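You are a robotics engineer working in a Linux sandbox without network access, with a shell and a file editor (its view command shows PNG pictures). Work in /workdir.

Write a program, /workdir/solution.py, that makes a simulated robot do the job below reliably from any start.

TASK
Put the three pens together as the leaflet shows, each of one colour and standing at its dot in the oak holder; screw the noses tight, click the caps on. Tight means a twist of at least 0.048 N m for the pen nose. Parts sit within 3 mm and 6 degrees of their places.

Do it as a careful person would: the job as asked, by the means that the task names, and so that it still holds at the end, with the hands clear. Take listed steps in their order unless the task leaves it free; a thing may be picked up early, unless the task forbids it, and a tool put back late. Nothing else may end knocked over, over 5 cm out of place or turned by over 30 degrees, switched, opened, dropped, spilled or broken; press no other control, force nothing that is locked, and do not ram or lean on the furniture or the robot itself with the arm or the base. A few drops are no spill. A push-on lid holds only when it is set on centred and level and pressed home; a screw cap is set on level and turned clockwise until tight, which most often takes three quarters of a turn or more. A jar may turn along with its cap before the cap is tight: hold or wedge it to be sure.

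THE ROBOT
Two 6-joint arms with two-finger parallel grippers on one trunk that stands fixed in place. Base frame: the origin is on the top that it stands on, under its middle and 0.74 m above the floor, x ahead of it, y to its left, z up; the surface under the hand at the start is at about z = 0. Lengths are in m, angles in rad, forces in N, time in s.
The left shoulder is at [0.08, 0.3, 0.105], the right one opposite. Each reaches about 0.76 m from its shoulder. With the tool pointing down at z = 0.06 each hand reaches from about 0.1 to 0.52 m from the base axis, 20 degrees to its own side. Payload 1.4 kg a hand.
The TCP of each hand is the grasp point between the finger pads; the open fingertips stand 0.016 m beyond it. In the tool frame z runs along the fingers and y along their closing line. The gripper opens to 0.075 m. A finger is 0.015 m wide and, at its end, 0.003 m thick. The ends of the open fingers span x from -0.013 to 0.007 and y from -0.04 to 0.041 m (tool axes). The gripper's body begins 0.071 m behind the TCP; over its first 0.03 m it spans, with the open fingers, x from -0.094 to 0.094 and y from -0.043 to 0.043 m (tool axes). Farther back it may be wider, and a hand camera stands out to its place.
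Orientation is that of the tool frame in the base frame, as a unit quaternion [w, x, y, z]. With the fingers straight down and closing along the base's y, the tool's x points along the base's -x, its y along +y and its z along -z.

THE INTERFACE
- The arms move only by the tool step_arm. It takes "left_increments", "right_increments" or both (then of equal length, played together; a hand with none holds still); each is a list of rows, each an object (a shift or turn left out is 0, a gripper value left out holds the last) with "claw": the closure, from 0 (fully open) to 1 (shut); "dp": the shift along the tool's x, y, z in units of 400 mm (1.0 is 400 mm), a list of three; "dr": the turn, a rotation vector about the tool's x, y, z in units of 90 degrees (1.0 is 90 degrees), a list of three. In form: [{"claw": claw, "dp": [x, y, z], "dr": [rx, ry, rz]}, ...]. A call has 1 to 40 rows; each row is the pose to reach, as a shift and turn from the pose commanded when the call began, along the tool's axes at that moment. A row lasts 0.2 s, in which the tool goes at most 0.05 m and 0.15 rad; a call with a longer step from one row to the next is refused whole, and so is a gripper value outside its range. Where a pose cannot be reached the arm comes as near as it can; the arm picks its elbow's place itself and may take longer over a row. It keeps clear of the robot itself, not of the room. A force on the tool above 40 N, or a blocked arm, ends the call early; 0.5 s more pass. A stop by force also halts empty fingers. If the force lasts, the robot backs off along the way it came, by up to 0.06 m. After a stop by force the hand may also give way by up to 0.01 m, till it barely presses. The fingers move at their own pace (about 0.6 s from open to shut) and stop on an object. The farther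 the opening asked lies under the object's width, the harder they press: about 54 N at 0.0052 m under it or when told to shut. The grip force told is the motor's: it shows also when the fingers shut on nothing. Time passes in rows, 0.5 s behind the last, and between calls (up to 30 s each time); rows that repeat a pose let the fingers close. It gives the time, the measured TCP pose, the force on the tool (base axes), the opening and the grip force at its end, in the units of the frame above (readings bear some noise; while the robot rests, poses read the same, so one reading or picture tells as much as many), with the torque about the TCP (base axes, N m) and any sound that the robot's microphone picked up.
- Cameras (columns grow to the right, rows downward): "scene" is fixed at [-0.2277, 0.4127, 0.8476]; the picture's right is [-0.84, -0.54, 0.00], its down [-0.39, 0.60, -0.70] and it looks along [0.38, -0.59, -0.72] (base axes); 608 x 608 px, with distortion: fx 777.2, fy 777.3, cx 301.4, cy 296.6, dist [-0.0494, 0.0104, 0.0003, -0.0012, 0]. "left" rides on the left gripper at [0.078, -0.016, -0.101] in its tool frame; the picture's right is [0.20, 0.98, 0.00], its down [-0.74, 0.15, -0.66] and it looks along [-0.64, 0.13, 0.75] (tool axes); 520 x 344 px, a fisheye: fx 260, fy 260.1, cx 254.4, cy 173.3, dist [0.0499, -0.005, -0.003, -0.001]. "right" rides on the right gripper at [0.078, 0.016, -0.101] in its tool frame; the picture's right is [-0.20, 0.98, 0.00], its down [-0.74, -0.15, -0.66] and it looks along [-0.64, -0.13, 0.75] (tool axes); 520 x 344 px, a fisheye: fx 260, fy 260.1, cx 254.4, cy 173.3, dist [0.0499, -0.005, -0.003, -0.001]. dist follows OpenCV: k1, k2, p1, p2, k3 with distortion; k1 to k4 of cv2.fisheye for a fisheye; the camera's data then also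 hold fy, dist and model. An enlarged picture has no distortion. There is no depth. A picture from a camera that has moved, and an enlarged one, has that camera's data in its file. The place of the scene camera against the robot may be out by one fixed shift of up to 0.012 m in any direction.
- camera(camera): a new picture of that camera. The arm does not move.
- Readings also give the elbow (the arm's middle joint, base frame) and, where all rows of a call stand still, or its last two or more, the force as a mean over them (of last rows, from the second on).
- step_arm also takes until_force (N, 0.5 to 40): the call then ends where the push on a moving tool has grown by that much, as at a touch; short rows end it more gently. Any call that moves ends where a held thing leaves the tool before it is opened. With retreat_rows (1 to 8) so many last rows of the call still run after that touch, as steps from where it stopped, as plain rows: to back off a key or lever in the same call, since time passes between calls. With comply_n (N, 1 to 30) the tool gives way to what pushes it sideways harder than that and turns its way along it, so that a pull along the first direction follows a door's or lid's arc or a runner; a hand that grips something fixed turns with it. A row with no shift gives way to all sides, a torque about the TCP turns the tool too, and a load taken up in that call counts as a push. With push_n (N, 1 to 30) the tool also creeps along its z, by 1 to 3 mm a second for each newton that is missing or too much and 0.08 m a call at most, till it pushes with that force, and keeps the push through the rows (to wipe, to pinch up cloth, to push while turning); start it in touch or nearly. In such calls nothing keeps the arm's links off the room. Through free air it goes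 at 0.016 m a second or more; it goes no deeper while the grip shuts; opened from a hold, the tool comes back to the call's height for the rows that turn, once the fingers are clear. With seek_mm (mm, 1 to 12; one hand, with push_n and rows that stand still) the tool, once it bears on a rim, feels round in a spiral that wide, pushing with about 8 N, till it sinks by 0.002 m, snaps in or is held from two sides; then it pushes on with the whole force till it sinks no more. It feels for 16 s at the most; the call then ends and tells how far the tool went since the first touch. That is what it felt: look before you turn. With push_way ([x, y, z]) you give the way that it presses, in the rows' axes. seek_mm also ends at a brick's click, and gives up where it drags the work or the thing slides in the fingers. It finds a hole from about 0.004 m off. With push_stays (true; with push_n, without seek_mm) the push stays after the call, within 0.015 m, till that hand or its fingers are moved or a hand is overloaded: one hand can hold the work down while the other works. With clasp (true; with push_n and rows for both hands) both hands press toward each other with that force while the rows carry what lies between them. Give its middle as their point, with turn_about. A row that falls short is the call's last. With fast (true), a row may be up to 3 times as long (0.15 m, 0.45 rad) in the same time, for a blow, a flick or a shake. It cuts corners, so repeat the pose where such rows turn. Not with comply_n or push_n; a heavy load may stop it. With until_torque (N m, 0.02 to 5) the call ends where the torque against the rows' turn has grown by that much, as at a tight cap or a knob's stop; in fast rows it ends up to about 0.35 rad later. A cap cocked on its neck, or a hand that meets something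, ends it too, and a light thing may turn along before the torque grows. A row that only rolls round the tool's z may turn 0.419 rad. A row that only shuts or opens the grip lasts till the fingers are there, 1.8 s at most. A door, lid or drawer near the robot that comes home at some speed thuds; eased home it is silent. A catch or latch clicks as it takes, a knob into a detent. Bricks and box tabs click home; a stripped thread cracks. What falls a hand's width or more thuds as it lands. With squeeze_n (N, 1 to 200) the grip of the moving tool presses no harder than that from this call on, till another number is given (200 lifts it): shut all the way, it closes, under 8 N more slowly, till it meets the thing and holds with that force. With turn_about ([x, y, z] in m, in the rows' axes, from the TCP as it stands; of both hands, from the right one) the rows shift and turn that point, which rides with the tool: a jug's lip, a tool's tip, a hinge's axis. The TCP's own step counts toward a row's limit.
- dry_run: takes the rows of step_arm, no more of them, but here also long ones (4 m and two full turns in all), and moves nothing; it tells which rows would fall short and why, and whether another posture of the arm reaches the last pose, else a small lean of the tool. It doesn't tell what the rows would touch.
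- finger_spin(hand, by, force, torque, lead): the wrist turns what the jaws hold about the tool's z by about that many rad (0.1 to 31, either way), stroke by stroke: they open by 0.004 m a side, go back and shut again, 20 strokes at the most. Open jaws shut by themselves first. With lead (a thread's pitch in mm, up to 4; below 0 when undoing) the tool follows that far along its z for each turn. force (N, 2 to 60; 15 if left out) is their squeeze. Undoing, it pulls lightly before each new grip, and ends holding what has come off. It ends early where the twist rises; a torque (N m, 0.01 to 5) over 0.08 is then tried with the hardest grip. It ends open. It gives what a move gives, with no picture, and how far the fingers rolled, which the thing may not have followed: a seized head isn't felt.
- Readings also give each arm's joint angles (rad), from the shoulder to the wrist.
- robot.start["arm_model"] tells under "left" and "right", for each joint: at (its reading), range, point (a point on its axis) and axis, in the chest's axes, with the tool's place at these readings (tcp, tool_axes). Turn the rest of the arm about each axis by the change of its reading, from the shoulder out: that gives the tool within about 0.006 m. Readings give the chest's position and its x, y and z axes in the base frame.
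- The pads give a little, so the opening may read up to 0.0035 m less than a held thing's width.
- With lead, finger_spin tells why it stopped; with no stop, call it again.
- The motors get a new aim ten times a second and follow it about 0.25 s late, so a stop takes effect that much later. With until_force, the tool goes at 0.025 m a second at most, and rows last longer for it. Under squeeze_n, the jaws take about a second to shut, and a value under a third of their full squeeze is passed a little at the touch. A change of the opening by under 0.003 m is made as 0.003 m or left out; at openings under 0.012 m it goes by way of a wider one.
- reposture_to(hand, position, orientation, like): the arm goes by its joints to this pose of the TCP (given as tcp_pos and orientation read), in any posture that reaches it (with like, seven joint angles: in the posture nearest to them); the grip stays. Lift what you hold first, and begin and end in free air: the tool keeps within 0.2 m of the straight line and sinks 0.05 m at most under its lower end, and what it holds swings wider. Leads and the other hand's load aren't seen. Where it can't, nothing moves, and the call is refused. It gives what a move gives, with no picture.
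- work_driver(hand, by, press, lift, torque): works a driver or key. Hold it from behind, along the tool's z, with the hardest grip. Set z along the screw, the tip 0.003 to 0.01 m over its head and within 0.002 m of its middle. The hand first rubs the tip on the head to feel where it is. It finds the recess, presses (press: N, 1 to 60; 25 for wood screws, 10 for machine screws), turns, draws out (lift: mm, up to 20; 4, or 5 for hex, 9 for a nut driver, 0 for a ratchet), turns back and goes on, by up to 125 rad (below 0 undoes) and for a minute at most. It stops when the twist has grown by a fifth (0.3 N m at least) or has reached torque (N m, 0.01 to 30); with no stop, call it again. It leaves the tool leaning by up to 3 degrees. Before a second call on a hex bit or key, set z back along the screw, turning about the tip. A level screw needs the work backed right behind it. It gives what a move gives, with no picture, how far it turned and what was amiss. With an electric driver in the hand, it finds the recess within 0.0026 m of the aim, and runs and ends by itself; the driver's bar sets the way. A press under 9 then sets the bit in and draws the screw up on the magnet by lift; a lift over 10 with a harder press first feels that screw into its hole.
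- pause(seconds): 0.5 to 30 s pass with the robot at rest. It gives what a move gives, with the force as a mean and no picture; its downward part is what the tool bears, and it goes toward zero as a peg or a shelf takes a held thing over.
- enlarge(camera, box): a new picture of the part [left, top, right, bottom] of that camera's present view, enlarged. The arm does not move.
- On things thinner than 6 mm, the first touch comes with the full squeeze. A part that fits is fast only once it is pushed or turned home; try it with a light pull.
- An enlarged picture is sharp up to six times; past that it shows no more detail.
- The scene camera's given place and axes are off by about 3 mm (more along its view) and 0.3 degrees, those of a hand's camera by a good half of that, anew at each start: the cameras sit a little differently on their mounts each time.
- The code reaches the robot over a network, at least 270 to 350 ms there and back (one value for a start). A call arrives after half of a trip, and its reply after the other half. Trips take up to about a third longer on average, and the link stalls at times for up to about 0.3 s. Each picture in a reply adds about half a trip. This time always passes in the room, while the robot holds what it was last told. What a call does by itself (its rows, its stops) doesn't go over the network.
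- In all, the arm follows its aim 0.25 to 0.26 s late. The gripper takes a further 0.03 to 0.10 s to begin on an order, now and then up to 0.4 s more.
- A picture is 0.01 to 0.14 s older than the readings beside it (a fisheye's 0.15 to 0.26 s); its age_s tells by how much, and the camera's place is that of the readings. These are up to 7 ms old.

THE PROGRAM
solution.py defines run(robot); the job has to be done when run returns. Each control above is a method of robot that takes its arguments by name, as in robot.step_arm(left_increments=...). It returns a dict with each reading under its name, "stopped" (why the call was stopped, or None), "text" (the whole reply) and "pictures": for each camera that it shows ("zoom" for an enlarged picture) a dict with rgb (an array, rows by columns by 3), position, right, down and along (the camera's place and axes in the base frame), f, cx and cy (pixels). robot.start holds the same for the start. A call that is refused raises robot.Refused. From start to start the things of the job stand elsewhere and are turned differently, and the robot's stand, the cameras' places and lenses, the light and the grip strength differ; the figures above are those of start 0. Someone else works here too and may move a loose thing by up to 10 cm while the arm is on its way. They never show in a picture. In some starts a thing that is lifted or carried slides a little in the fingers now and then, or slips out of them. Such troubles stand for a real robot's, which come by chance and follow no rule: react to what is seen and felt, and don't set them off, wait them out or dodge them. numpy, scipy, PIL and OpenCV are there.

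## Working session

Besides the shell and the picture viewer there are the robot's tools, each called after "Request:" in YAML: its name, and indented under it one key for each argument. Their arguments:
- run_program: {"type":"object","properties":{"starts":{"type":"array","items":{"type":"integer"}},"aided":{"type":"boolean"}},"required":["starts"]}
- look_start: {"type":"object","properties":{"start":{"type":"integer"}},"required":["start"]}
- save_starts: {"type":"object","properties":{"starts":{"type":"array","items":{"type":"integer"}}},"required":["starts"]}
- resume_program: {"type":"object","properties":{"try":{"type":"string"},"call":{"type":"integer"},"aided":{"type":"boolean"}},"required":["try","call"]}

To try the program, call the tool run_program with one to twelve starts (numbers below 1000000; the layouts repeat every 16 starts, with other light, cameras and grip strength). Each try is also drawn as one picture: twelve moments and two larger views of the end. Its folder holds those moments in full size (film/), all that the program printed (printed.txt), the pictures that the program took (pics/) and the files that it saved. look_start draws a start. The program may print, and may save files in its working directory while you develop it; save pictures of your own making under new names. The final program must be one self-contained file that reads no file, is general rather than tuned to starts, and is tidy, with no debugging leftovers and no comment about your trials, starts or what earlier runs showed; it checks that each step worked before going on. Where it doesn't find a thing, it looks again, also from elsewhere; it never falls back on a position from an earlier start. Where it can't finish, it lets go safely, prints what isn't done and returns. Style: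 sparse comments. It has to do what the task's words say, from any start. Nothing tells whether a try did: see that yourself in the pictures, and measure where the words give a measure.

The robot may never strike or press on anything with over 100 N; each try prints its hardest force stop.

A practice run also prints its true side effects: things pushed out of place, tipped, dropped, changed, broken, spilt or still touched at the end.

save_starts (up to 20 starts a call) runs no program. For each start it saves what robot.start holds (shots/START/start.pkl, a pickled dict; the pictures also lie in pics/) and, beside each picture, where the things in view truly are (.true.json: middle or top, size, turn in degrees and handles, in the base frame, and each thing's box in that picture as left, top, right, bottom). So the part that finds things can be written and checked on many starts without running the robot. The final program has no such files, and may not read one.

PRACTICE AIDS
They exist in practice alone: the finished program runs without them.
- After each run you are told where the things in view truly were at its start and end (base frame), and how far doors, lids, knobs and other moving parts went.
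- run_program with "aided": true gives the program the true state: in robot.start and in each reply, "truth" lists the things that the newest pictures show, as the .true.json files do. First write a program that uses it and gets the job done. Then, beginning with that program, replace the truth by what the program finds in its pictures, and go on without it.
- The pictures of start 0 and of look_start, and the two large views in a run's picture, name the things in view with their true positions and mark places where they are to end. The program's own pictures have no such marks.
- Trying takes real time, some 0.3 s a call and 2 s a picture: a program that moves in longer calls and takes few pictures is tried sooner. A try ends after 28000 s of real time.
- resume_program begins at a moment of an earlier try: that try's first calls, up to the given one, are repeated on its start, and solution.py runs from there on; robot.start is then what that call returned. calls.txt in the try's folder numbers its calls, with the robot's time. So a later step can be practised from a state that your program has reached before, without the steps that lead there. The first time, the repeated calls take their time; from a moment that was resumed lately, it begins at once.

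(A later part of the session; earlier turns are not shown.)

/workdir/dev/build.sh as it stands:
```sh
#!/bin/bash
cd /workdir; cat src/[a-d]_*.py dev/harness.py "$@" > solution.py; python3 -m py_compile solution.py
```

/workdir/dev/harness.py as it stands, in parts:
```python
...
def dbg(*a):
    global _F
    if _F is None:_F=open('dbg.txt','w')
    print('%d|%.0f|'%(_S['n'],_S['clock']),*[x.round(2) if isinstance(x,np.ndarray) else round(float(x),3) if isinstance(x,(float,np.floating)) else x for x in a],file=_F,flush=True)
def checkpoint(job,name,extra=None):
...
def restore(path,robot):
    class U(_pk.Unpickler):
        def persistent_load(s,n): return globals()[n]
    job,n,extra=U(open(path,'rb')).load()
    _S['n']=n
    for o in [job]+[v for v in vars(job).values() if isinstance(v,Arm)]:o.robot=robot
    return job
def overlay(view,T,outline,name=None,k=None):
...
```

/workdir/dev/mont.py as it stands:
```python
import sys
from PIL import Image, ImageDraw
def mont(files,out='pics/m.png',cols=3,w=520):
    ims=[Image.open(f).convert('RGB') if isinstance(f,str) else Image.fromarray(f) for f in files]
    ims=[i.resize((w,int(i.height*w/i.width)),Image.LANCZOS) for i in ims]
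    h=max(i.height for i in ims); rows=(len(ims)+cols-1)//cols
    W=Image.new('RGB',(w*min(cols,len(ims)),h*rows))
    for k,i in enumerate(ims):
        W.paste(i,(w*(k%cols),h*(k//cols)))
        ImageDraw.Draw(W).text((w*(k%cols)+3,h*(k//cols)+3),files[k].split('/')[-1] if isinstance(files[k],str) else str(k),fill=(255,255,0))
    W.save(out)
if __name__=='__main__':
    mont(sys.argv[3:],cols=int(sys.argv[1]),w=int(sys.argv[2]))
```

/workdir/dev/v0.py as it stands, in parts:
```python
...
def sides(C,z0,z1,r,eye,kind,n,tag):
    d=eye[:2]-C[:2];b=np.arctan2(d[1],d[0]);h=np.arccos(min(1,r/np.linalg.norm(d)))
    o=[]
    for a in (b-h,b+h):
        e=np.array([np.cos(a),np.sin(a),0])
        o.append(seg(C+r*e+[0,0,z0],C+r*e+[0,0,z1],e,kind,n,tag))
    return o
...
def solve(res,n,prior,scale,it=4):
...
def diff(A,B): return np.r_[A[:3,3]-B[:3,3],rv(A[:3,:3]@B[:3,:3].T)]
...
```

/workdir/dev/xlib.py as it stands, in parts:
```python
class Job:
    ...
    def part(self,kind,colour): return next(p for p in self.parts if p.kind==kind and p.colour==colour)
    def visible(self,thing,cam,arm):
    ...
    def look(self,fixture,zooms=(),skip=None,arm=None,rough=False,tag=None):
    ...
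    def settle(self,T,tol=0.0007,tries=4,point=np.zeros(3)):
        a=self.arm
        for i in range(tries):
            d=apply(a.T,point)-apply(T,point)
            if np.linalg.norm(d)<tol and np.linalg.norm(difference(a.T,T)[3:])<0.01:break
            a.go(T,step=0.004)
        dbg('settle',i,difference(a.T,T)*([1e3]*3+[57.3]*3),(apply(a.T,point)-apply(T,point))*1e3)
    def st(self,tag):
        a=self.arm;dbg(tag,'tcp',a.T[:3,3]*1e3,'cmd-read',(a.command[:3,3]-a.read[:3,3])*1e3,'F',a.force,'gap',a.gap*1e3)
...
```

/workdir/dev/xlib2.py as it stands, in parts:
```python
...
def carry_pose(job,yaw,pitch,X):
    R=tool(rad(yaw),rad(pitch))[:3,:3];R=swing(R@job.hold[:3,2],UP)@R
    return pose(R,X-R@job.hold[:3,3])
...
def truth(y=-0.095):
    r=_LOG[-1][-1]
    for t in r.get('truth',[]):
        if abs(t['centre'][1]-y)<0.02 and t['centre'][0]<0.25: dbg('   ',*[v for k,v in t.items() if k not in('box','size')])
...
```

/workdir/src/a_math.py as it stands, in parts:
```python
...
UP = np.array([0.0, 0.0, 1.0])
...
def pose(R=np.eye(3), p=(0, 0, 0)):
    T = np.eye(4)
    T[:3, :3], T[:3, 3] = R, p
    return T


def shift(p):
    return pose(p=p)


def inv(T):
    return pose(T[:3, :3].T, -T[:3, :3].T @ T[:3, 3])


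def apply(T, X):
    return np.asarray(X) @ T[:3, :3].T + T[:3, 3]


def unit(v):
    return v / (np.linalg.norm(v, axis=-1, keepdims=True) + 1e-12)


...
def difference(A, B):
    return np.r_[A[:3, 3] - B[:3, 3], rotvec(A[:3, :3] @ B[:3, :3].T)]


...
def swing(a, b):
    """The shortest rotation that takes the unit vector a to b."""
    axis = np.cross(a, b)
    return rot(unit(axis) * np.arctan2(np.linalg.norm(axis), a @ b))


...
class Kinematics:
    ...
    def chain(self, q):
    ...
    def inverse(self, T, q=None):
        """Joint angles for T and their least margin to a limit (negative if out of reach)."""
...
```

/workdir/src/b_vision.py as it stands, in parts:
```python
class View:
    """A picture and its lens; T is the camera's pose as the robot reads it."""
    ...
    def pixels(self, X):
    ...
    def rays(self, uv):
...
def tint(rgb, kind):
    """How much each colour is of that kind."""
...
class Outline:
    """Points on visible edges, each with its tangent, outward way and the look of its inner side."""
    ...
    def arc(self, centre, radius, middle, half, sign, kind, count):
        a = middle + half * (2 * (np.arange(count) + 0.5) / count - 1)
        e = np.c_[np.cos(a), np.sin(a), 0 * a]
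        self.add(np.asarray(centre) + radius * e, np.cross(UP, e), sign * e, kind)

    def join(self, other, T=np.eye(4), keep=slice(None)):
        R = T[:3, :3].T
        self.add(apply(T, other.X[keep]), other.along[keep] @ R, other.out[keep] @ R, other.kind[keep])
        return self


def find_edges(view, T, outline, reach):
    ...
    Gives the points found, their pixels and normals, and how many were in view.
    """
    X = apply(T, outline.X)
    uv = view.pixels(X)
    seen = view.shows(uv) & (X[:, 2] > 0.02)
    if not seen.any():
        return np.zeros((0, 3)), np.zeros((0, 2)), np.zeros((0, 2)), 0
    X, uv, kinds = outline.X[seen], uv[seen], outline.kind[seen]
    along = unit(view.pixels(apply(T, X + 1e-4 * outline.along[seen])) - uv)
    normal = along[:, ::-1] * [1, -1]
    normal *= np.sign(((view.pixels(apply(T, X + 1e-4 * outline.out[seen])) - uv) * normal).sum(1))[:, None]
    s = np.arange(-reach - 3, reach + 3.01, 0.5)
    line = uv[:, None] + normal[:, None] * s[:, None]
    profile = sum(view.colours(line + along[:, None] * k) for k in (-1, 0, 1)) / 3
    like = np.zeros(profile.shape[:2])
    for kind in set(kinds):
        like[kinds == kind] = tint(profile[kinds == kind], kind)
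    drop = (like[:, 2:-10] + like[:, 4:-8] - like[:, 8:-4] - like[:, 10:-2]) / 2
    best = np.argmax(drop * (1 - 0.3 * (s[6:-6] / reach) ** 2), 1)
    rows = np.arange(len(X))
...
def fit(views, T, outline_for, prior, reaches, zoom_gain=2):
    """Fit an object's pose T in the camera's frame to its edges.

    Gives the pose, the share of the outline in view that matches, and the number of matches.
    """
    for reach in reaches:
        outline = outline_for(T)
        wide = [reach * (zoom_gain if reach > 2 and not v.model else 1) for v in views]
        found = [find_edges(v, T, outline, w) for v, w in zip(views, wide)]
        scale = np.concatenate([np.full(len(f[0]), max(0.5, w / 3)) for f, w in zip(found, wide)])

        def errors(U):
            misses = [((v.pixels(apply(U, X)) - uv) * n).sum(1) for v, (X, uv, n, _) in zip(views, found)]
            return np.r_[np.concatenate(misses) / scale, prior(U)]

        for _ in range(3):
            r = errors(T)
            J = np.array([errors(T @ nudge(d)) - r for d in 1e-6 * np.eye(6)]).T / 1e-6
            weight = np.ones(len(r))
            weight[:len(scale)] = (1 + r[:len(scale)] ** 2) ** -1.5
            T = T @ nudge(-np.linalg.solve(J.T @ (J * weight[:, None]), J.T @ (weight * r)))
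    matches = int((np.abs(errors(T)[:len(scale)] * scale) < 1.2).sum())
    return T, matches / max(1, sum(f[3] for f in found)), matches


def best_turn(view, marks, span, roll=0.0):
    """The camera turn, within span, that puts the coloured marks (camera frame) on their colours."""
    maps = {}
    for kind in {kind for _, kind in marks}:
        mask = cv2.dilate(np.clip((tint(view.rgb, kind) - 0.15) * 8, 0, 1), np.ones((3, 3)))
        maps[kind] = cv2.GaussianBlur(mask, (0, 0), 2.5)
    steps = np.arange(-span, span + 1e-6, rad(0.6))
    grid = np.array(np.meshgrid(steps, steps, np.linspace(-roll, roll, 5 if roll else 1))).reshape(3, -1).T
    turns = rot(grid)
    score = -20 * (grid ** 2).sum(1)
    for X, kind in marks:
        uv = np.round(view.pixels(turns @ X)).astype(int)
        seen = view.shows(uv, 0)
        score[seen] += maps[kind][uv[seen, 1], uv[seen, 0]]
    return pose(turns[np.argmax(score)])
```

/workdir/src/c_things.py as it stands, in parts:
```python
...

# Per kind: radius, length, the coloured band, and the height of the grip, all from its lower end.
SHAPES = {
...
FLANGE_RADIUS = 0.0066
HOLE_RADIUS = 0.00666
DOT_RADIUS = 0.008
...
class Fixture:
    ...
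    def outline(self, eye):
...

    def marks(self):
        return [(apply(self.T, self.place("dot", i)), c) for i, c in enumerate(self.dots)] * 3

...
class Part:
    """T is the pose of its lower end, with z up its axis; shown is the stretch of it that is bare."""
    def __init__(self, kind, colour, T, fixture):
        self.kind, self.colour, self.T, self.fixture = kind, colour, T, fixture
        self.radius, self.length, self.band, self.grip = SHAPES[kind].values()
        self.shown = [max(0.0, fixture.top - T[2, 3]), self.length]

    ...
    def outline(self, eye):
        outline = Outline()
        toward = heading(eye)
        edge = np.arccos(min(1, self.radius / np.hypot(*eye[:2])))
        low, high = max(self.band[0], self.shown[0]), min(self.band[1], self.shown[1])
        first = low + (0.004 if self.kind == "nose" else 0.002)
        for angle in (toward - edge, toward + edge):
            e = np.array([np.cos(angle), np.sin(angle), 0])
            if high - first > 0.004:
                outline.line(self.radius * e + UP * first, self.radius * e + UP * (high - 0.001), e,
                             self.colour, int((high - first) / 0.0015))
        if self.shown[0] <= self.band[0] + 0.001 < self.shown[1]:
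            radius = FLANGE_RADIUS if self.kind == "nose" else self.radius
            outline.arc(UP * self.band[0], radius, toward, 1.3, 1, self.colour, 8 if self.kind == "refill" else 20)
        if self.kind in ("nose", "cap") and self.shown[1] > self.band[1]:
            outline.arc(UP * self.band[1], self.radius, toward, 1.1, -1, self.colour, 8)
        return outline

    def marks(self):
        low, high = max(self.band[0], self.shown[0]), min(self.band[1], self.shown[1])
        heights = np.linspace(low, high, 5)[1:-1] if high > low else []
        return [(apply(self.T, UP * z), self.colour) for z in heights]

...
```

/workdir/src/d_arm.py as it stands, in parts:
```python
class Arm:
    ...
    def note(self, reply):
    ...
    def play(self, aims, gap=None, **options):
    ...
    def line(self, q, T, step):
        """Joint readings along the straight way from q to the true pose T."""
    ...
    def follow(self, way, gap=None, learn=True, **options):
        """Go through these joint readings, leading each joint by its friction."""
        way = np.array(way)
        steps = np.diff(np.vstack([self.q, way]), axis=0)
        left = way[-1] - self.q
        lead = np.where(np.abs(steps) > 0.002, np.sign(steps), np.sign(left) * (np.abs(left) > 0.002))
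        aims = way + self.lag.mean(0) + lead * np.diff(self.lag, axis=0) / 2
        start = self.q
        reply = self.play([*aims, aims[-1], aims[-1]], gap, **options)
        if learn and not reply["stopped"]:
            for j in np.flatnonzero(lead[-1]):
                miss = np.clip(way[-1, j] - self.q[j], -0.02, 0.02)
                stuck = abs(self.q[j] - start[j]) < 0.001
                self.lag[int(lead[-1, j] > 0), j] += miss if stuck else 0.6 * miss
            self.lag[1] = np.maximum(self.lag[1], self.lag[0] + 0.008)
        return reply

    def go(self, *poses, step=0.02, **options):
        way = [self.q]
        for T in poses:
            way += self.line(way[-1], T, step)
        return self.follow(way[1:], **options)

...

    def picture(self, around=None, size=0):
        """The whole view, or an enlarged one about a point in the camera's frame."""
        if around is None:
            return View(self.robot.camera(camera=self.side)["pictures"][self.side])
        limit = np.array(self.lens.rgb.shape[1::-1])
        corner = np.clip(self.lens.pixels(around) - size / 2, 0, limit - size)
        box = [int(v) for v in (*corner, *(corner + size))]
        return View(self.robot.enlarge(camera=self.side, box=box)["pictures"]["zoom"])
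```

View /workdir/pics/m.png

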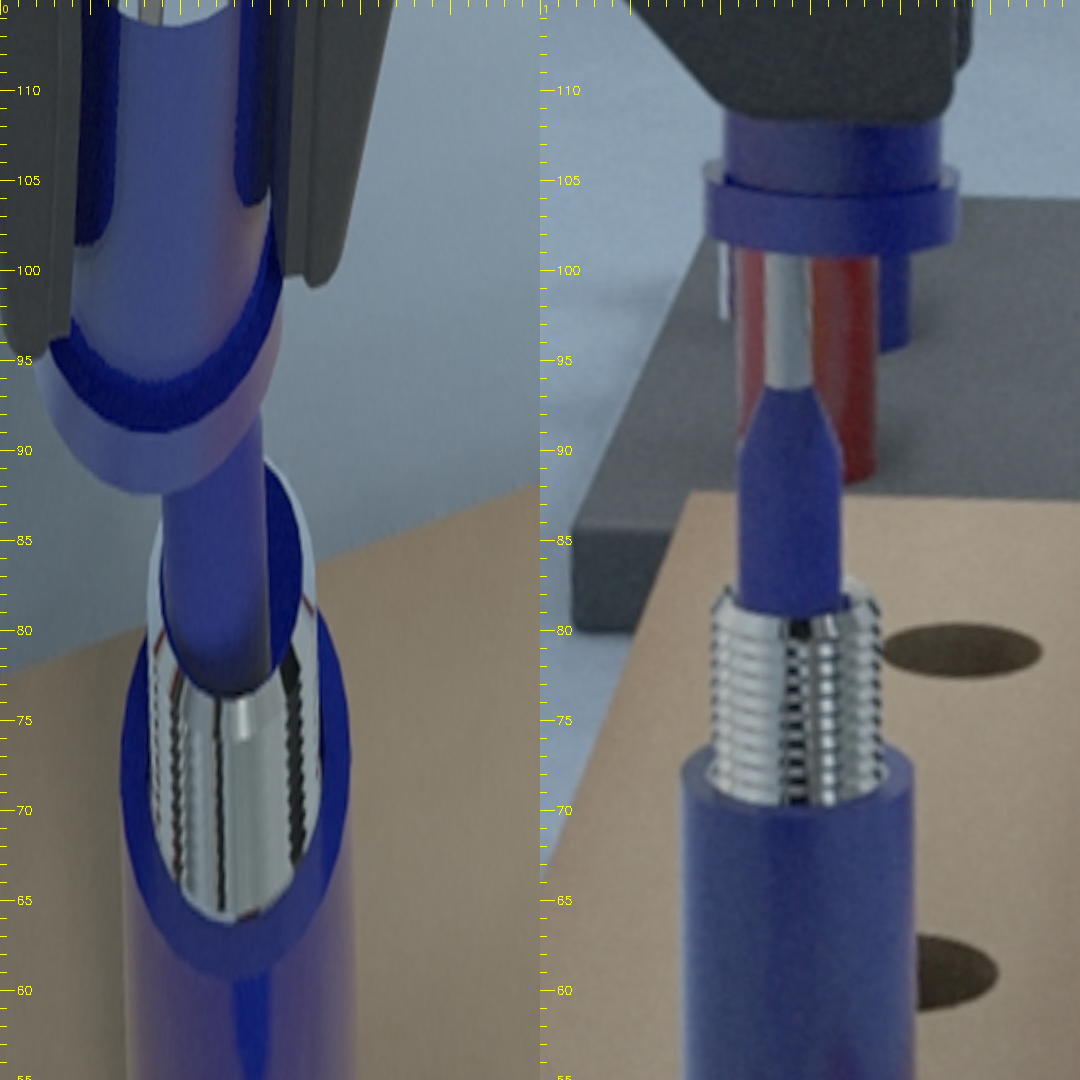

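```bash
cd /workdir; python3 - <<'E'
s=open('src/c_things.py').read()
a=s.index('# Per kind');b=s.index('HOLE_RADIUS')
s=s[:a]+'''# Per kind, from its lower end: the coloured cylinders (radius, from, to) and the rims that
# bound the colour (radius, height, colour inside or outside, visible angles from the near side).
SHAPES = {
    "barrel": dict(length=0.076, grip=0.056, sides=[(0.00645, 0, 0.066)],
                   rims=[(0.00645, 0, 1, 0, 1.3), (0.0048, 0.066, -1, 0, 1.4), (0.00645, 0.066, 1, 1.3, 2.1)]),
    "refill": dict(length=0.104, grip=0.070, sides=[(0.00286, 0.050, 0.079)],
                   rims=[(0.00286, 0.050, 1, 0, 1.3), (0.0013, 0.084, -1, 0, 0.6)]),
    "nose": dict(length=0.036, grip=0.022, sides=[(0.00705, 0, 0.003), (0.00603, 0.003, 0.022)],
                 rims=[(0.00705, 0, 1, 0, 1.4), (0.00705, 0.003, 1, 1.3, 1.9), (0.00603, 0.022, -1, 0, 1.1)]),
    "cap": dict(length=0.059, grip=0.040, sides=[(0.0077, 0, 0.052)],
                rims=[(0.0077, 0, 1, 0, 1.3), (0.0077, 0.052, -1, 0, 1.1)]),
}
'''+s[b:]
s=s.replace('''        self.radius, self.length, self.band, self.grip = SHAPES[kind].values()
''','''        self.length, self.grip, self.sides, self.rims = SHAPES[kind].values()
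        self.radius, self.band = self.sides[-1][0], (self.sides[0][1], self.sides[-1][2])
''')
a=s.index('        edge = np.arccos');b=s.index('    def marks(self):\n        low')
s=s[:a]+'''        for radius, low, high in self.sides:
            edge = np.arccos(min(1, radius / np.hypot(*eye[:2])))
            low, high = max(low, self.shown[0]) + 0.0005, min(high, self.shown[1]) - 0.0005
            for angle in (toward - edge, toward + edge) if high > low else ():
                e = np.array([np.cos(angle), np.sin(angle), 0])
                outline.line(radius * e + UP * low, radius * e + UP * high, e, self.colour, 2 + int((high - low) / 0.0015))
        for radius, z, sign, first, last in self.rims:
            for side in (-1, 1) if self.shown[0] <= z <= self.shown[1] else ():
                count = 1 + int(radius * (last - first) / 0.0008)
                outline.arc(UP * z, radius, toward + side * (first + last) / 2, (last - first) / 2, sign, self.colour, count)
        return outline

'''+s[b:]
open('src/c_things.py','w').write(s)

s=open('src/b_vision.py').read()
s=s.replace('''    along = unit(view.pixels(apply(T, X + 1e-4 * outline.along[seen])) - uv)
    normal = along[:, ::-1] * [1, -1]
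    normal *= np.sign(((view.pixels(apply(T, X + 1e-4 * outline.out[seen])) - uv) * normal).sum(1))[:, None]
''','''    normal = outline.normals(view, T)[seen]
    along = normal[:, ::-1] * [1, -1]
''')
s=s.replace('''    def join(self''','''    def normals(self, view, T):
        uv, along, out = (view.pixels(apply(T, self.X + 1e-4 * way)) for way in (0, self.along, self.out))
        normal = unit(along - uv)[:, ::-1] * [1, -1]
        return normal * np.sign(((out - uv) * normal).sum(1))[:, None]

    def join(self''')
s=s.replace('''def best_turn(''','''def best_shift(view, T, outline, span):
    """The camera turn that moves a one-coloured outline, by up to span, onto its edges."""
    X = apply(T, outline.X)
    uv, normal = view.pixels(X), outline.normals(view, T)
    reach = span * view.f[0] / np.linalg.norm(X.mean(0))
    like = cv2.GaussianBlur(np.clip(tint(view.rgb, outline.kind[0]), 0, 0.25), (0, 0), 1.5)
    steps = np.linspace(-reach, reach, 2 * int(reach / 1.5) + 3)
    shifts = np.stack(np.meshgrid(steps, steps), -1).reshape(-1, 2)
    inner, outer = ((uv + 3 * side * normal + shifts[:, None]).astype(np.float32) for side in (-1, 1))
    drop = cv2.remap(like, inner, None, cv2.INTER_LINEAR) - cv2.remap(like, outer, None, cv2.INTER_LINEAR)
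    best = shifts[np.argmax(drop.mean(1) * (1 - 0.1 * (shifts ** 2).sum(1) / reach ** 2))]
    return pose(swing(*view.rays([uv.mean(0), uv.mean(0) + best])))


def best_turn(''')
open('src/b_vision.py','w').write(s)

s=open('src/d_arm.py').read()
s=s.replace("            self.lag[1] = np.maximum(self.lag[1], self.lag[0] + 0.008)\n","            self.lag = np.clip(self.lag, [[-0.045], [0.002]], [[-0.002], [0.045]])\n")
open('src/d_arm.py','w').write(s)
E
cat >> dev/xlib2.py <<'E'
def sight(job,arm,view,part,z,span,tag=None):
    """where the part's point at height z seems to be, seen across the line of sight"""
    cam=arm.T@arm.mount;T0=inv(cam)@part.T@shift(UP*z)
    o=Outline().join(job.visible(part,cam,arm),shift(-UP*z)@inv(part.T))
    ray=unit(T0[:3,3]);side=unit(np.cross(T0[:3,2],ray));A=np.array([side,np.cross(ray,side),ray]);B=np.array([side,np.cross(T0[:3,2],side),T0[:3,2]])
    def prior(U):
        d=difference(U,T0);return np.r_[A@d[:3]/[0.003,0.003,1e-5],B@d[3:]/[1e-4,0.004,1e-4]]
    T,sh,n=fit([view],best_shift(view,T0,o,span)@T0,lambda U:o,prior,(2,2,2))
    d=A@(T[:3,3]-T0[:3,3])
    dbg('   sight',arm.side,str(part),sh,n,d*1e3,'lean',B[1]@difference(T,T0)[3:]*57.3)
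    if tag:overlay(view,T,o,tag)
    return cam[:3,:3]@side,d[0],cam[:3,:3]@A[1],d[1]
def compare(job,target,z,span,tag=None):
    a,l=job.arm,job.left;p=job.held
    X=apply(target.T,UP*z)
    vr=job.look(job.holder,[(X,86)],skip=target)[1]
    vl=l.picture(apply(inv(l.T@l.mount),X),60)
    res=[]
    for part,h in((target,z),(p,0)):
        S=[sight(job,arm,v,part,h,span,tag and tag+arm.side[0]+part.kind) for arm,v in((a,vr),(l,vl))]
        d=np.linalg.solve([S[0][0],S[1][0],S[1][2]],[S[0][1],S[1][1],S[1][3]]);res.append(d)
    res[1][2]-=res[0][2];res[0][2]=0
    target.T=shift(res[0])@target.T;p.T=shift(res[1])@p.T;job.hold=inv(a.T)@p.T
    off=p.T[:3,3]-apply(target.T,UP*z)
    dbg('compare target',res[0]*1e3,'held',res[1]*1e3,'OFF',off*1e3)
    return off
def dip(job,dz):
    a=job.arm;T,axes,pts=a.kin.chain(a.q+a.bias)
    v=np.cross(axes[1],apply(T,job.hold[:3,3])-pts[1]);dq=dz/v[2]
    q=a.aim.copy();s=int(dq>0);q[1]=a.q[1]+a.lag[s,1]
    e=np.eye(6)[1]
    a.play([q+e*dq*t for t in (0,.25,.5,.75,1,1,1)])
E
cat > dev/x3.py <<'E'
def refresh(job):
    for i,p in enumerate(job.parts):
        q=Part(p.kind,p.colour,p.T,p.fixture);q.shown=p.shown;vars(p).update(vars(q))
def devrun(robot):
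    job=restore('/workdir/runs/016_start9/ck_d.pkl',robot);a=job.arm;p=job.held;l=job.left;refresh(job)
    bar=job.part('barrel','blue');ref=job.part('refill','blue');bar.T[2,3]=0.006;ref.T[2,3]=0.010;ref.shown[0]=0.072
    job.look(job.holder,[(apply(bar.T,UP*0.04),130)],arm=l,rough=True)
    W=lambda h:carry_pose(job,0,0,apply(bar.T,UP*(0.076+h)))
    compare(job,bar,0.076,0.005,'a')
    a.go(W(0.030),step=0.003);job.settle(W(0.030),0.0007,point=job.hold[:3,3])
    compare(job,bar,0.076,0.003)
    a.go(W(0.010),step=0.003,learn=False);job.st('a')
    compare(job,bar,0.076,0.003)
    for i in range(4):
        a.go(W(0.003),step=0.002);job.settle(W(0.003),0.0004,point=job.hold[:3,3])
        off=compare(job,bar,0.076,0.002,'b' if i==0 else None)
        if np.hypot(*off[:2])<0.0005:break
    dip(job,-0.006);job.st('dip')
    compare(job,bar,0.076,0.002,'c');truth()
    checkpoint(job,'e')
E
bash dev/build.sh dev/xlib.py dev/xlib2.py dev/x3.py
```

```text
(no output)
```

Request:
resume_program:
  try: "016_start9"
  call: 92
  aided: true

```text
start 9: the program ran to its end; ended at 222 s after 49 calls; force stops 0; side effects: pn nose blue is still touched; picture: runs/017_start9/film.png
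truly, at the start (base frame, m): pen barrel middle [0.217, 0.075, 0.043], turned -90.0 degrees; pen refill middle [0.153, 0.025, 0.057], turned -90.0 degrees; pen barrel middle [0.217, 0.025, 0.043], turned -90.0 degrees; pen refill middle [0.153, 0.075, 0.057], turned -90.0 degrees; pen barrel middle [0.217, 0.125, 0.043], turned -90.0 degrees; pen refill middle [0.153, 0.125, 0.057], turned -90.0 degrees; pen nose middle [0.153, -0.445, 0.03], turned -90.0 degrees; pen cap middle [0.218, -0.395, 0.042], turned -90.0 degrees; pen nose middle [0.153, -0.345, 0.03], turned -90.0 degrees; pen cap middle [0.218, -0.345, 0.042], turned -90.0 degrees; pen nose middle [0.153, -0.395, 0.03], turned -90.0 degrees; pen cap middle [0.218, -0.445, 0.042], turned -90.0 degrees; leaflet middle [0.475, -0.056, 0.133], turned -97.0 degrees; magazine file middle [0.475, -0.68, 0.155], turned -92.0 degrees
truly, at the end (base frame, m): pen barrel middle [0.193, -0.095, 0.044], turned -142.0 degrees; pen refill middle [0.194, -0.094, 0.062], turned -144.0 degrees; pen barrel middle [0.217, 0.025, 0.043], turned -90.0 degrees; pen refill middle [0.153, 0.075, 0.057], turned -90.0 degrees; pen barrel middle [0.217, 0.125, 0.043], turned -90.0 degrees; pen refill middle [0.153, 0.125, 0.057], turned -90.0 degrees; pen nose middle [0.193, -0.094, 0.102], turned -30.0 degrees; pen cap middle [0.218, -0.395, 0.042], turned -90.0 degrees; pen nose middle [0.153, -0.345, 0.03], turned -90.0 degrees; pen cap middle [0.218, -0.345, 0.042], turned -90.0 degrees; pen nose middle [0.153, -0.395, 0.03], turned -90.0 degrees; pen cap middle [0.218, -0.445, 0.042], turned -90.0 degrees; leaflet middle [0.475, -0.056, 0.133], turned -97.0 degrees
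```

```bash
cd /workdir; d=$(ls -d runs/* | tail -1); cut -c1-320 $d/dbg.txt; python3 dev/mont.py 4 450 $d/ov_*.jpg
```

```text
94|0| look holder 0.873 548 [-0.28 -0.66 -1.44 -0.03 -0.5  -0.41]
96|0| look holder 0.917 254 [-0.02  0.02 -0.4  -0.08  0.05  0.04]
97|0|    sight right blue barrel 0.417 35 [ 1.12  0.98 -0.  ] lean -0.009
97|0|    sight left blue barrel 0.861 68 [0.47 0.5  0.  ] lean 0.002
97|0|    sight right blue nose 0.92 23 [1.63 0.58 0.  ] lean -0.014
97|0|    sight left blue nose 0.568 25 [-1.22  0.29  0.  ] lean 0.003
97|0| compare target [0.37 1.07 0.  ] held [-1.4   1.95 -0.15] OFF [-4.47  2.61 33.19]
99|176| settle 1 [ 0.18  0.1   0.33 -0.    0.13 -0.29] [0.14 0.1  0.34]
101|176| look holder 0.923 263 [ 0.61  0.3  -0.15  0.09 -0.16 -0.02]
102|176|    sight right blue barrel 0.405 34 [-0.05  0.93 -0.  ] lean -0.056
102|176|    sight left blue barrel 0.81 64 [0.71 1.3  0.  ] lean 0.068
102|176|    sight right blue nose 0.321 9 [-0.92  1.65 -0.  ] lean 0.012
102|176|    sight left blue nose 0.617 29 [ 0.25  1.69 -0.  ] lean 0.074
102|176| compare target [ 0.74 -0.2   0.  ] held [ 0.35 -1.01  0.21] OFF [ 0.71 -0.25 30.59]
103|180| a tcp [195.17 -94.97 113.2 ] cmd-read [-1.35 -0.75 -7.11] F [ 0.2 -0.2  2.8] gap 10.9
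105|180| look holder 0.955 254 [ 0.36 -0.28  0.22 -0.13  0.03 -0.31]
106|180|    sight right blue barrel 0.393 33 [ 0.06  0.04 -0.  ] lean 0.053
106|180|    sight left blue barrel 0.812 65 [0.51 1.53 0.  ] lean 0.01
106|180|    sight right blue nose 0.516 16 [1.09 1.44 0.  ] lean -0.063
106|180|    sight left blue nose 0.239 21 [ 0.72  1.61 -0.  ] lean 0.092
106|180| compare target [ 0.52 -0.04  0.  ] held [0.62 0.99 0.37] OFF [-0.06  0.19 11.18]
111|190| settle 3 [ 0.62  0.12  0.3  -0.04 -0.   -0.05] [0.62 0.11 0.29]
113|190| look holder 0.909 249 [ 0.08  0.4  -0.43  0.08 -0.05  0.14]
114|190|    sight right blue barrel 0.325 27 [-0.   -0.26 -0.  ] lean -0.01
114|190|    sight left blue barrel 0.827 67 [0.99 2.02 0.  ] lean -0.023
114|190|    sight right blue nose 0.655 19 [-0.04  0.86  0.  ] lean -0.101
114|190|    sight left blue nose 0.295 26 [2.1  2.06 0.  ] lean -0.164
114|190| compare target [ 1.02 -0.2   0.  ] held [ 2.16 -0.44 -0.07] OFF [1.98 0.62 2.84]
119|199| settle 3 [ 1.07  0.51 -0.06  0.16 -0.27 -0.02] [ 1.17  0.56 -0.05]
121|199| look holder 0.933 251 [ 0.02 -0.28  0.18 -0.07  0.01 -0.08]
122|199|    sight right blue barrel 0.358 29 [ 0.03 -1.31 -0.  ] lean 0.073
122|199|    sight left blue barrel 0.827 67 [0.75 2.23 0.  ] lean -0.043
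122|199|    sight right blue nose 0.591 13 [-0.13 -0.86 -0.  ] lean 0.053
122|199|    sight left blue nose 0.188 16 [0.85 0.03 0.  ] lean -0.043
122|199| compare target [ 0.77 -0.11  0.  ] held [ 0.89 -0.3  -2.38] OFF [ 1.28 -0.15  0.76]
127|208| settle 3 [-0.53  1.03  0.74  0.09 -0.03  0.01] [-0.51  1.07  0.74]
129|208| look holder 0.924 254 [ 0.28  0.14 -0.12  0.05 -0.03 -0.08]
130|208|    sight right blue barrel 0.312 25 [-0.17 -1.87 -0.  ] lean -0.095
130|208|    sight left blue barrel 0.817 67 [0.61 2.35 0.  ] lean -0.013
130|208|    sight right blue nose 0.538 14 [ 0.08 -0.3  -0.  ] lean 0.056
130|208|    sight left blue nose 0.161 14 [ 0.57  0.15 -0.  ] lean 0.003
130|208| compare target [ 0.65 -0.31  0.  ] held [ 0.58 -0.03 -2.23] OFF [-0.26  1.47  1.42]
134|216| settle 3 [ 0.14 -0.07 -0.11  0.01  0.05 -0.18] [ 0.13 -0.07 -0.11]
136|216| look holder 0.927 253 [-0.95  0.04  0.33 -0.03  0.15  0.14]
137|216|    sight right blue barrel 0.179 14 [-0.03 -0.86  0.  ] lean 0.023
137|216|    sight left blue barrel 0.84 68 [0.41 2.29 0.  ] lean -0.063
137|216|    sight right blue nose 0.321 9 [ 0.66 -0.2   0.  ] lean -0.039
137|216|    sight left blue nose 0.172 15 [0.3  0.35 0.  ] lean 0.003
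137|216| compare target [ 0.43 -0.11  0.  ] held [ 0.24  0.63 -1.81] OFF [-1.31  0.85  1.21]
138|220| dip tcp [194.3  -95.38 104.41] cmd-read [ 2.69  0.61 -3.01] F [-2.2 -1.8  0.2] gap 10.9
140|220| look holder 0.911 247 [ 0.07  0.04 -0.07 -0.01 -0.03  0.  ]
141|220|    sight right blue barrel 0.067 4 [ 0.14 -0.63  0.  ] lean 0.019
141|220|    sight left blue barrel 0.852 69 [0.21 2.25 0.  ] lean -0.025
141|220|    sight right blue nose 0.588 20 [-0.9   1.05 -0.  ] lean 0.03
141|220|    sight left blue nose 0.036 3 [0.14 0.57 0.  ] lean 0.004
141|220| compare target [0.2 0.1 0. ] held [ 0.26 -0.96 -2.13] OFF [-0.46 -0.17 -6.56]
141|220|     pen barrel [0.193, -0.095, 0.044] -142.0 0 [0.006, 0.082]
141|220|     pen refill [0.194, -0.094, 0.062] -144.0 0 [0.01, 0.114]
141|220|     pen nose [0.193, -0.094, 0.102] -30.0 1 [0.084, 0.12]
141|220| CHECKPOINT e call 141
```

View /workdir/pics/m.png

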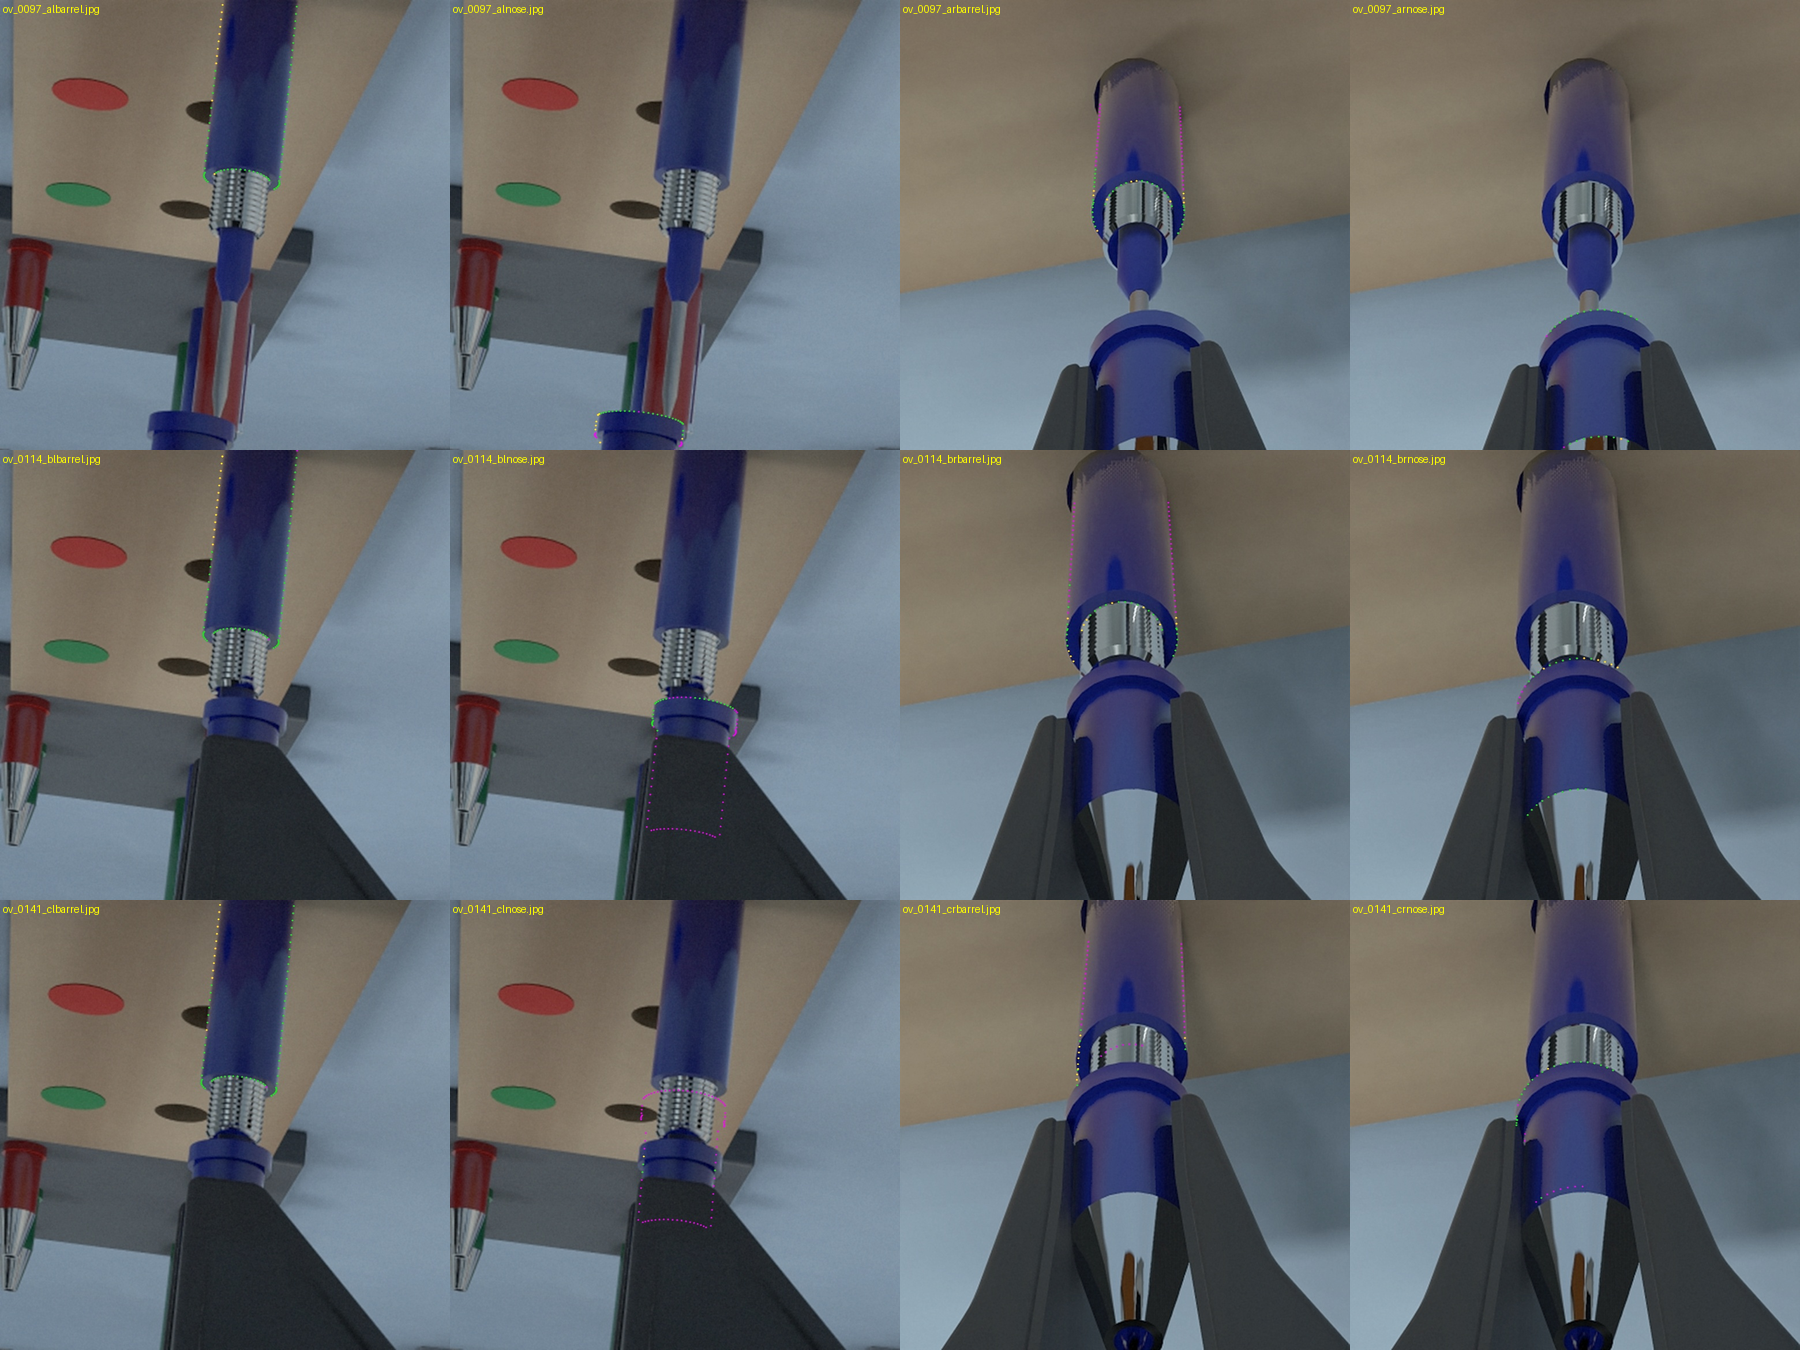

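```bash
cd /workdir; python3 - <<'E'
import pickle
import numpy as np
s,l=pickle.load(open('runs/017_start9/log.pkl','rb'))
print(s['left_tcp_pos'],s['left_joint angles'])
for n,name,k,r in l:
    if name in('step_arm',):print(n,r['clock'],r['left_joint angles'],r['left_tcp_pos'],r['left_wrist_force'])
    elif k['camera']=='left':print(n,list(r),[(p['position'],p['along']) for p in r['pictures'].values()])
E
```

```text
[0.1891, 0.0571, 0.1363] [0.977, -0.335, 0.0, 2.115, 0.822, 1.29, -0.429]
93 ['stopped', 'text', 'taken', 'truth', 'pictures'] [(array([0.1612, 0.1764, 0.1752]), array([ 0.2141, -0.9419, -0.2591]))]
94 ['stopped', 'text', '3.68 times; it has an f, cx and cy of its own', 'truth', 'pictures'] [(array([0.1612, 0.1764, 0.1752]), array([ 0.2139, -0.9419, -0.2592]))]
97 ['stopped', 'text', '7.46 times; it has an f, cx and cy of its own', 'truth', 'pictures'] [(array([0.1611, 0.1765, 0.1751]), array([ 0.2134, -0.9419, -0.2594]))]
98 174.2 [0.979, -0.335, 0.0, 2.117, 0.822, 1.29, -0.429] [0.1886, 0.0572, 0.1359] [3.0, -1.6, 2.3]
99 175.6 [0.979, -0.335, 0.0, 2.119, 0.822, 1.29, -0.429] [0.1885, 0.0573, 0.1358] [2.7, -1.3, 2.7]
102 ['stopped', 'text', '7.46 times; it has an f, cx and cy of its own', 'truth', 'pictures'] [(array([0.161 , 0.1764, 0.1746]), array([ 0.2118, -0.9421, -0.2598]))]
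103 180.0 [0.981, -0.337, 0.0, 2.119, 0.82, 1.29, -0.429] [0.1882, 0.0574, 0.1356] [2.6, -1.5, 2.0]
106 ['stopped', 'text', '7.46 times; it has an f, cx and cy of its own', 'truth', 'pictures'] [(array([0.1609, 0.1765, 0.1744]), array([ 0.2108, -0.9423, -0.2601]))]
107 184.0 [0.981, -0.337, 0.0, 2.121, 0.82, 1.29, -0.429] [0.188, 0.0574, 0.1353] [2.8, -1.4, 2.5]
108 185.4 [0.981, -0.337, 0.0, 2.121, 0.82, 1.29, -0.429] [0.1879, 0.0574, 0.1352] [1.8, -0.9, 2.3]
109 186.9 [0.981, -0.337, 0.0, 2.121, 0.82, 1.29, -0.429] [0.1878, 0.0574, 0.1351] [2.1, -1.6, 3.0]
110 188.4 [0.981, -0.337, 0.0, 2.121, 0.82, 1.29, -0.429] [0.1877, 0.0574, 0.1351] [1.4, -2.4, 2.2]
111 189.8 [0.983, -0.337, 0.0, 2.122, 0.82, 1.29, -0.429] [0.1876, 0.0575, 0.135] [1.7, -1.3, 2.4]
114 ['stopped', 'text', '7.46 times; it has an f, cx and cy of its own', 'truth', 'pictures'] [(array([0.1603, 0.1768, 0.1742]), array([ 0.2091, -0.9426, -0.2603]))]
115 193.3 [0.983, -0.337, 0.0, 2.122, 0.82, 1.29, -0.429] [0.1875, 0.0574, 0.1351] [1.9, -1.8, 1.1]
116 194.8 [0.983, -0.337, 0.0, 2.122, 0.82, 1.29, -0.429] [0.1875, 0.0574, 0.135] [2.1, -1.5, 2.1]
117 196.2 [0.983, -0.337, 0.0, 2.122, 0.82, 1.288, -0.429] [0.1874, 0.0574, 0.135] [2.2, -1.4, 1.0]
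118 197.7 [0.983, -0.339, 0.0, 2.124, 0.82, 1.288, -0.429] [0.1873, 0.0574, 0.1349] [2.0, -1.0, 2.1]
119 199.1 [0.983, -0.339, 0.0, 2.124, 0.82, 1.288, -0.429] [0.1873, 0.0574, 0.1349] [2.0, -1.2, 1.8]
122 ['stopped', 'text', '7.46 times; it has an f, cx and cy of its own', 'truth', 'pictures'] [(array([0.16  , 0.1769, 0.1739]), array([ 0.2075, -0.943 , -0.2603]))]
123 202.6 [0.983, -0.339, 0.0, 2.124, 0.819, 1.288, -0.429] [0.1871, 0.0574, 0.1348] [2.3, -2.2, 1.5]
124 204.0 [0.983, -0.339, 0.0, 2.124, 0.819, 1.288, -0.429] [0.1871, 0.0574, 0.1347] [1.2, -1.3, 1.8]
125 205.5 [0.984, -0.339, 0.0, 2.124, 0.819, 1.288, -0.429] [0.187, 0.0574, 0.1347] [1.9, -1.8, 1.3]
126 206.9 [0.984, -0.339, 0.0, 2.124, 0.819, 1.288, -0.431] [0.187, 0.0574, 0.1347] [2.6, -1.4, 1.1]
127 208.4 [0.984, -0.339, 0.0, 2.124, 0.819, 1.288, -0.431] [0.1867, 0.0575, 0.1347] [0.9, -1.1, 1.3]
130 ['stopped', 'text', '7.46 times; it has an f, cx and cy of its own', 'truth', 'pictures'] [(array([0.1601, 0.1771, 0.1736]), array([ 0.2062, -0.9433, -0.2604]))]
131 211.8 [0.984, -0.339, 0.0, 2.126, 0.819, 1.288, -0.431] [0.1866, 0.0575, 0.1346] [1.8, -1.9, 0.7]
132 213.2 [0.984, -0.339, 0.0, 2.126, 0.819, 1.288, -0.431] [0.1865, 0.0575, 0.1346] [1.7, -1.0, 1.1]
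133 214.7 [0.984, -0.339, 0.0, 2.126, 0.819, 1.288, -0.431] [0.1865, 0.0575, 0.1345] [1.9, -1.3, 1.8]
134 216.2 [0.984, -0.339, 0.0, 2.126, 0.819, 1.288, -0.431] [0.1865, 0.0575, 0.1345] [1.5, -1.7, 0.7]
137 ['stopped', 'text', '7.46 times; it has an f, cx and cy of its own', 'truth', 'pictures'] [(array([0.1599, 0.1771, 0.1734]), array([ 0.2054, -0.9435, -0.2601]))]
138 220.1 [0.984, -0.34, 0.0, 2.126, 0.819, 1.288, -0.431] [0.1864, 0.0575, 0.1345] [1.9, -1.3, 0.8]
141 ['stopped', 'text', '7.46 times; it has an f, cx and cy of its own', 'truth', 'pictures'] [(array([0.1599, 0.1771, 0.1733]), array([ 0.205 , -0.9437, -0.26  ]))]
```

```bash
cd /workdir; python3 - <<'E'
s=open('src/d_arm.py').read()
a=s.index('    def picture(')
s=s[:a]+'''    def picture(self, around=None, size=0):
        """The whole view, or an enlarged one about a point in the camera's frame."""
        if around is None:
            view = View(self.robot.camera(camera=self.side)["pictures"][self.side])
        else:
            limit = np.array(self.lens.rgb.shape[1::-1])
            corner = np.clip(self.lens.pixels(around) - size / 2, 0, limit - size)
            box = [int(v) for v in (*corner, *(corner + size))]
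            view = View(self.robot.enlarge(camera=self.side, box=box)["pictures"]["zoom"])
        self.read = view.T @ inv(self.mount)
        self.q = self.kin.inverse(self.read, self.q)[0]
        return view
'''
open('src/d_arm.py','w').write(s)
s=open('src/b_vision.py').read()
s=s.replace("max(0.5, w / 3)) for f, w in zip(found, wide)])","max(0.5 if v.model else 1.2, w / 3)) for v, f, w in zip(views, found, wide)])")
s=s.replace("matches = int((np.abs(errors(T)[:len(scale)] * scale) < 1.2).sum())","matches = int((np.abs(errors(T)[:len(scale)]) < 1.8).sum())")
open('src/b_vision.py','w').write(s)
s=open('dev/xlib2.py').read()
s=s.replace("    ray=unit(T0[:3,3]);side=","    if part is job.held and arm is job.left:o=Outline().join(o,keep=o.X[:,2]+z<part.grip-0.0175)\n    ray=unit(T0[:3,3]);side=")
s=s.replace("def compare(job,target,z,span,tag=None):","def compare(job,target,z,span,tag=None,lock=True):")
s=s.replace("        d=np.linalg.solve([S[0][0],S[1][0],S[1][2]],[S[0][1],","        d=np.linalg.solve([S[0][0],S[1][0],S[1][2]],[0 if lock and part is p else S[0][1],")
s+='''
def creep(job,want,tol=0.00015):
    a=job.arm;P=job.hold[:3,3]
    for i in range(3):
        T,axes,pts=a.kin.chain(a.q+a.bias);X=apply(T,P);miss=want-X
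        if np.hypot(*miss[:2])<tol:break
        half=np.diff(a.lag,axis=0)[0]/2*0.55
        J=np.cross(axes,X-pts).T*half
        miss[2]=np.clip(miss[2],-0.0003,0.0003)
        u=np.linalg.pinv(J)@miss
        t=float(np.clip(np.abs(u).max()*70,1,25))
        a.play([a.q+a.lag.mean(0)+half*np.clip(u*70/(t+1),-1,1)]);q0=a.q;e=a.aim-a.q
        a.note(a.robot.pause(seconds=t))
        dbg('creep',miss*1e3,t,'e',e*1e3,'dq',(a.q-q0)*1e3)
    a.play([a.q+a.lag.mean(0)])
    dbg('crept',(want-apply(a.T,P))*1e3)
'''
open('dev/xlib2.py','w').write(s)
s=open('dev/x3.py').read()
a=s.index("    compare(job,bar,0.076,0.005,'a')")
s=s[:a]+'''    compare(job,bar,0.076,0.005,lock=False)
    a.go(W(0.030),step=0.003);job.settle(W(0.030),0.0007,point=job.hold[:3,3])
    a.go(W(0.010),step=0.003,learn=False);job.st('a')
    compare(job,bar,0.076,0.003)
    a.go(W(0.002),step=0.002);job.settle(W(0.002),0.001,point=job.hold[:3,3])
    for i in range(4):
        off=compare(job,bar,0.076,0.002,'b' if i==0 else None)
        if np.hypot(*off[:2])<0.00025:break
        creep(job,apply(bar.T,UP*0.078))
    checkpoint(job,'e')
    dip(job,-0.012);job.st('dip')
    compare(job,bar,0.076,0.002,'c');truth()
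    checkpoint(job,'f')
'''
open('dev/x3.py','w').write(s)
E
bash dev/build.sh dev/xlib.py dev/xlib2.py dev/x3.py
```

```text
(no output)
```

Request:
resume_program:
  try: "016_start9"
  call: 92
  aided: true

```text
start 9: the program ran to its end; ended at 486 s after 57 calls; force stops 0; side effects: pn nose blue is still touched; pn nose blue does not stay where it was left; picture: runs/018_start9/film.png
truly, at the start (base frame, m): pen barrel middle [0.217, 0.075, 0.043], turned -90.0 degrees; pen refill middle [0.153, 0.025, 0.057], turned -90.0 degrees; pen barrel middle [0.217, 0.025, 0.043], turned -90.0 degrees; pen refill middle [0.153, 0.075, 0.057], turned -90.0 degrees; pen barrel middle [0.217, 0.125, 0.043], turned -90.0 degrees; pen refill middle [0.153, 0.125, 0.057], turned -90.0 degrees; pen nose middle [0.153, -0.445, 0.03], turned -90.0 degrees; pen cap middle [0.218, -0.395, 0.042], turned -90.0 degrees; pen nose middle [0.153, -0.345, 0.03], turned -90.0 degrees; pen cap middle [0.218, -0.345, 0.042], turned -90.0 degrees; pen nose middle [0.153, -0.395, 0.03], turned -90.0 degrees; pen cap middle [0.218, -0.445, 0.042], turned -90.0 degrees; leaflet middle [0.475, -0.056, 0.133], turned -97.0 degrees; magazine file middle [0.475, -0.68, 0.155], turned -92.0 degrees
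truly, at the end (base frame, m): pen barrel middle [0.192, -0.094, 0.044], turned -142.0 degrees; pen refill middle [0.192, -0.094, 0.062], turned -142.0 degrees; pen barrel middle [0.217, 0.025, 0.043], turned -90.0 degrees; pen refill middle [0.153, 0.075, 0.057], turned -90.0 degrees; pen barrel middle [0.217, 0.125, 0.043], turned -90.0 degrees; pen refill middle [0.153, 0.125, 0.057], turned -90.0 degrees; pen nose middle [0.192, -0.095, 0.1], turned -30.0 degrees; pen cap middle [0.218, -0.395, 0.042], turned -90.0 degrees; pen nose middle [0.153, -0.345, 0.03], turned -90.0 degrees; pen cap middle [0.218, -0.345, 0.042], turned -90.0 degrees; pen nose middle [0.153, -0.395, 0.03], turned -90.0 degrees; pen cap middle [0.218, -0.445, 0.042], turned -90.0 degrees; leaflet middle [0.475, -0.056, 0.133], turned -97.0 degrees
```

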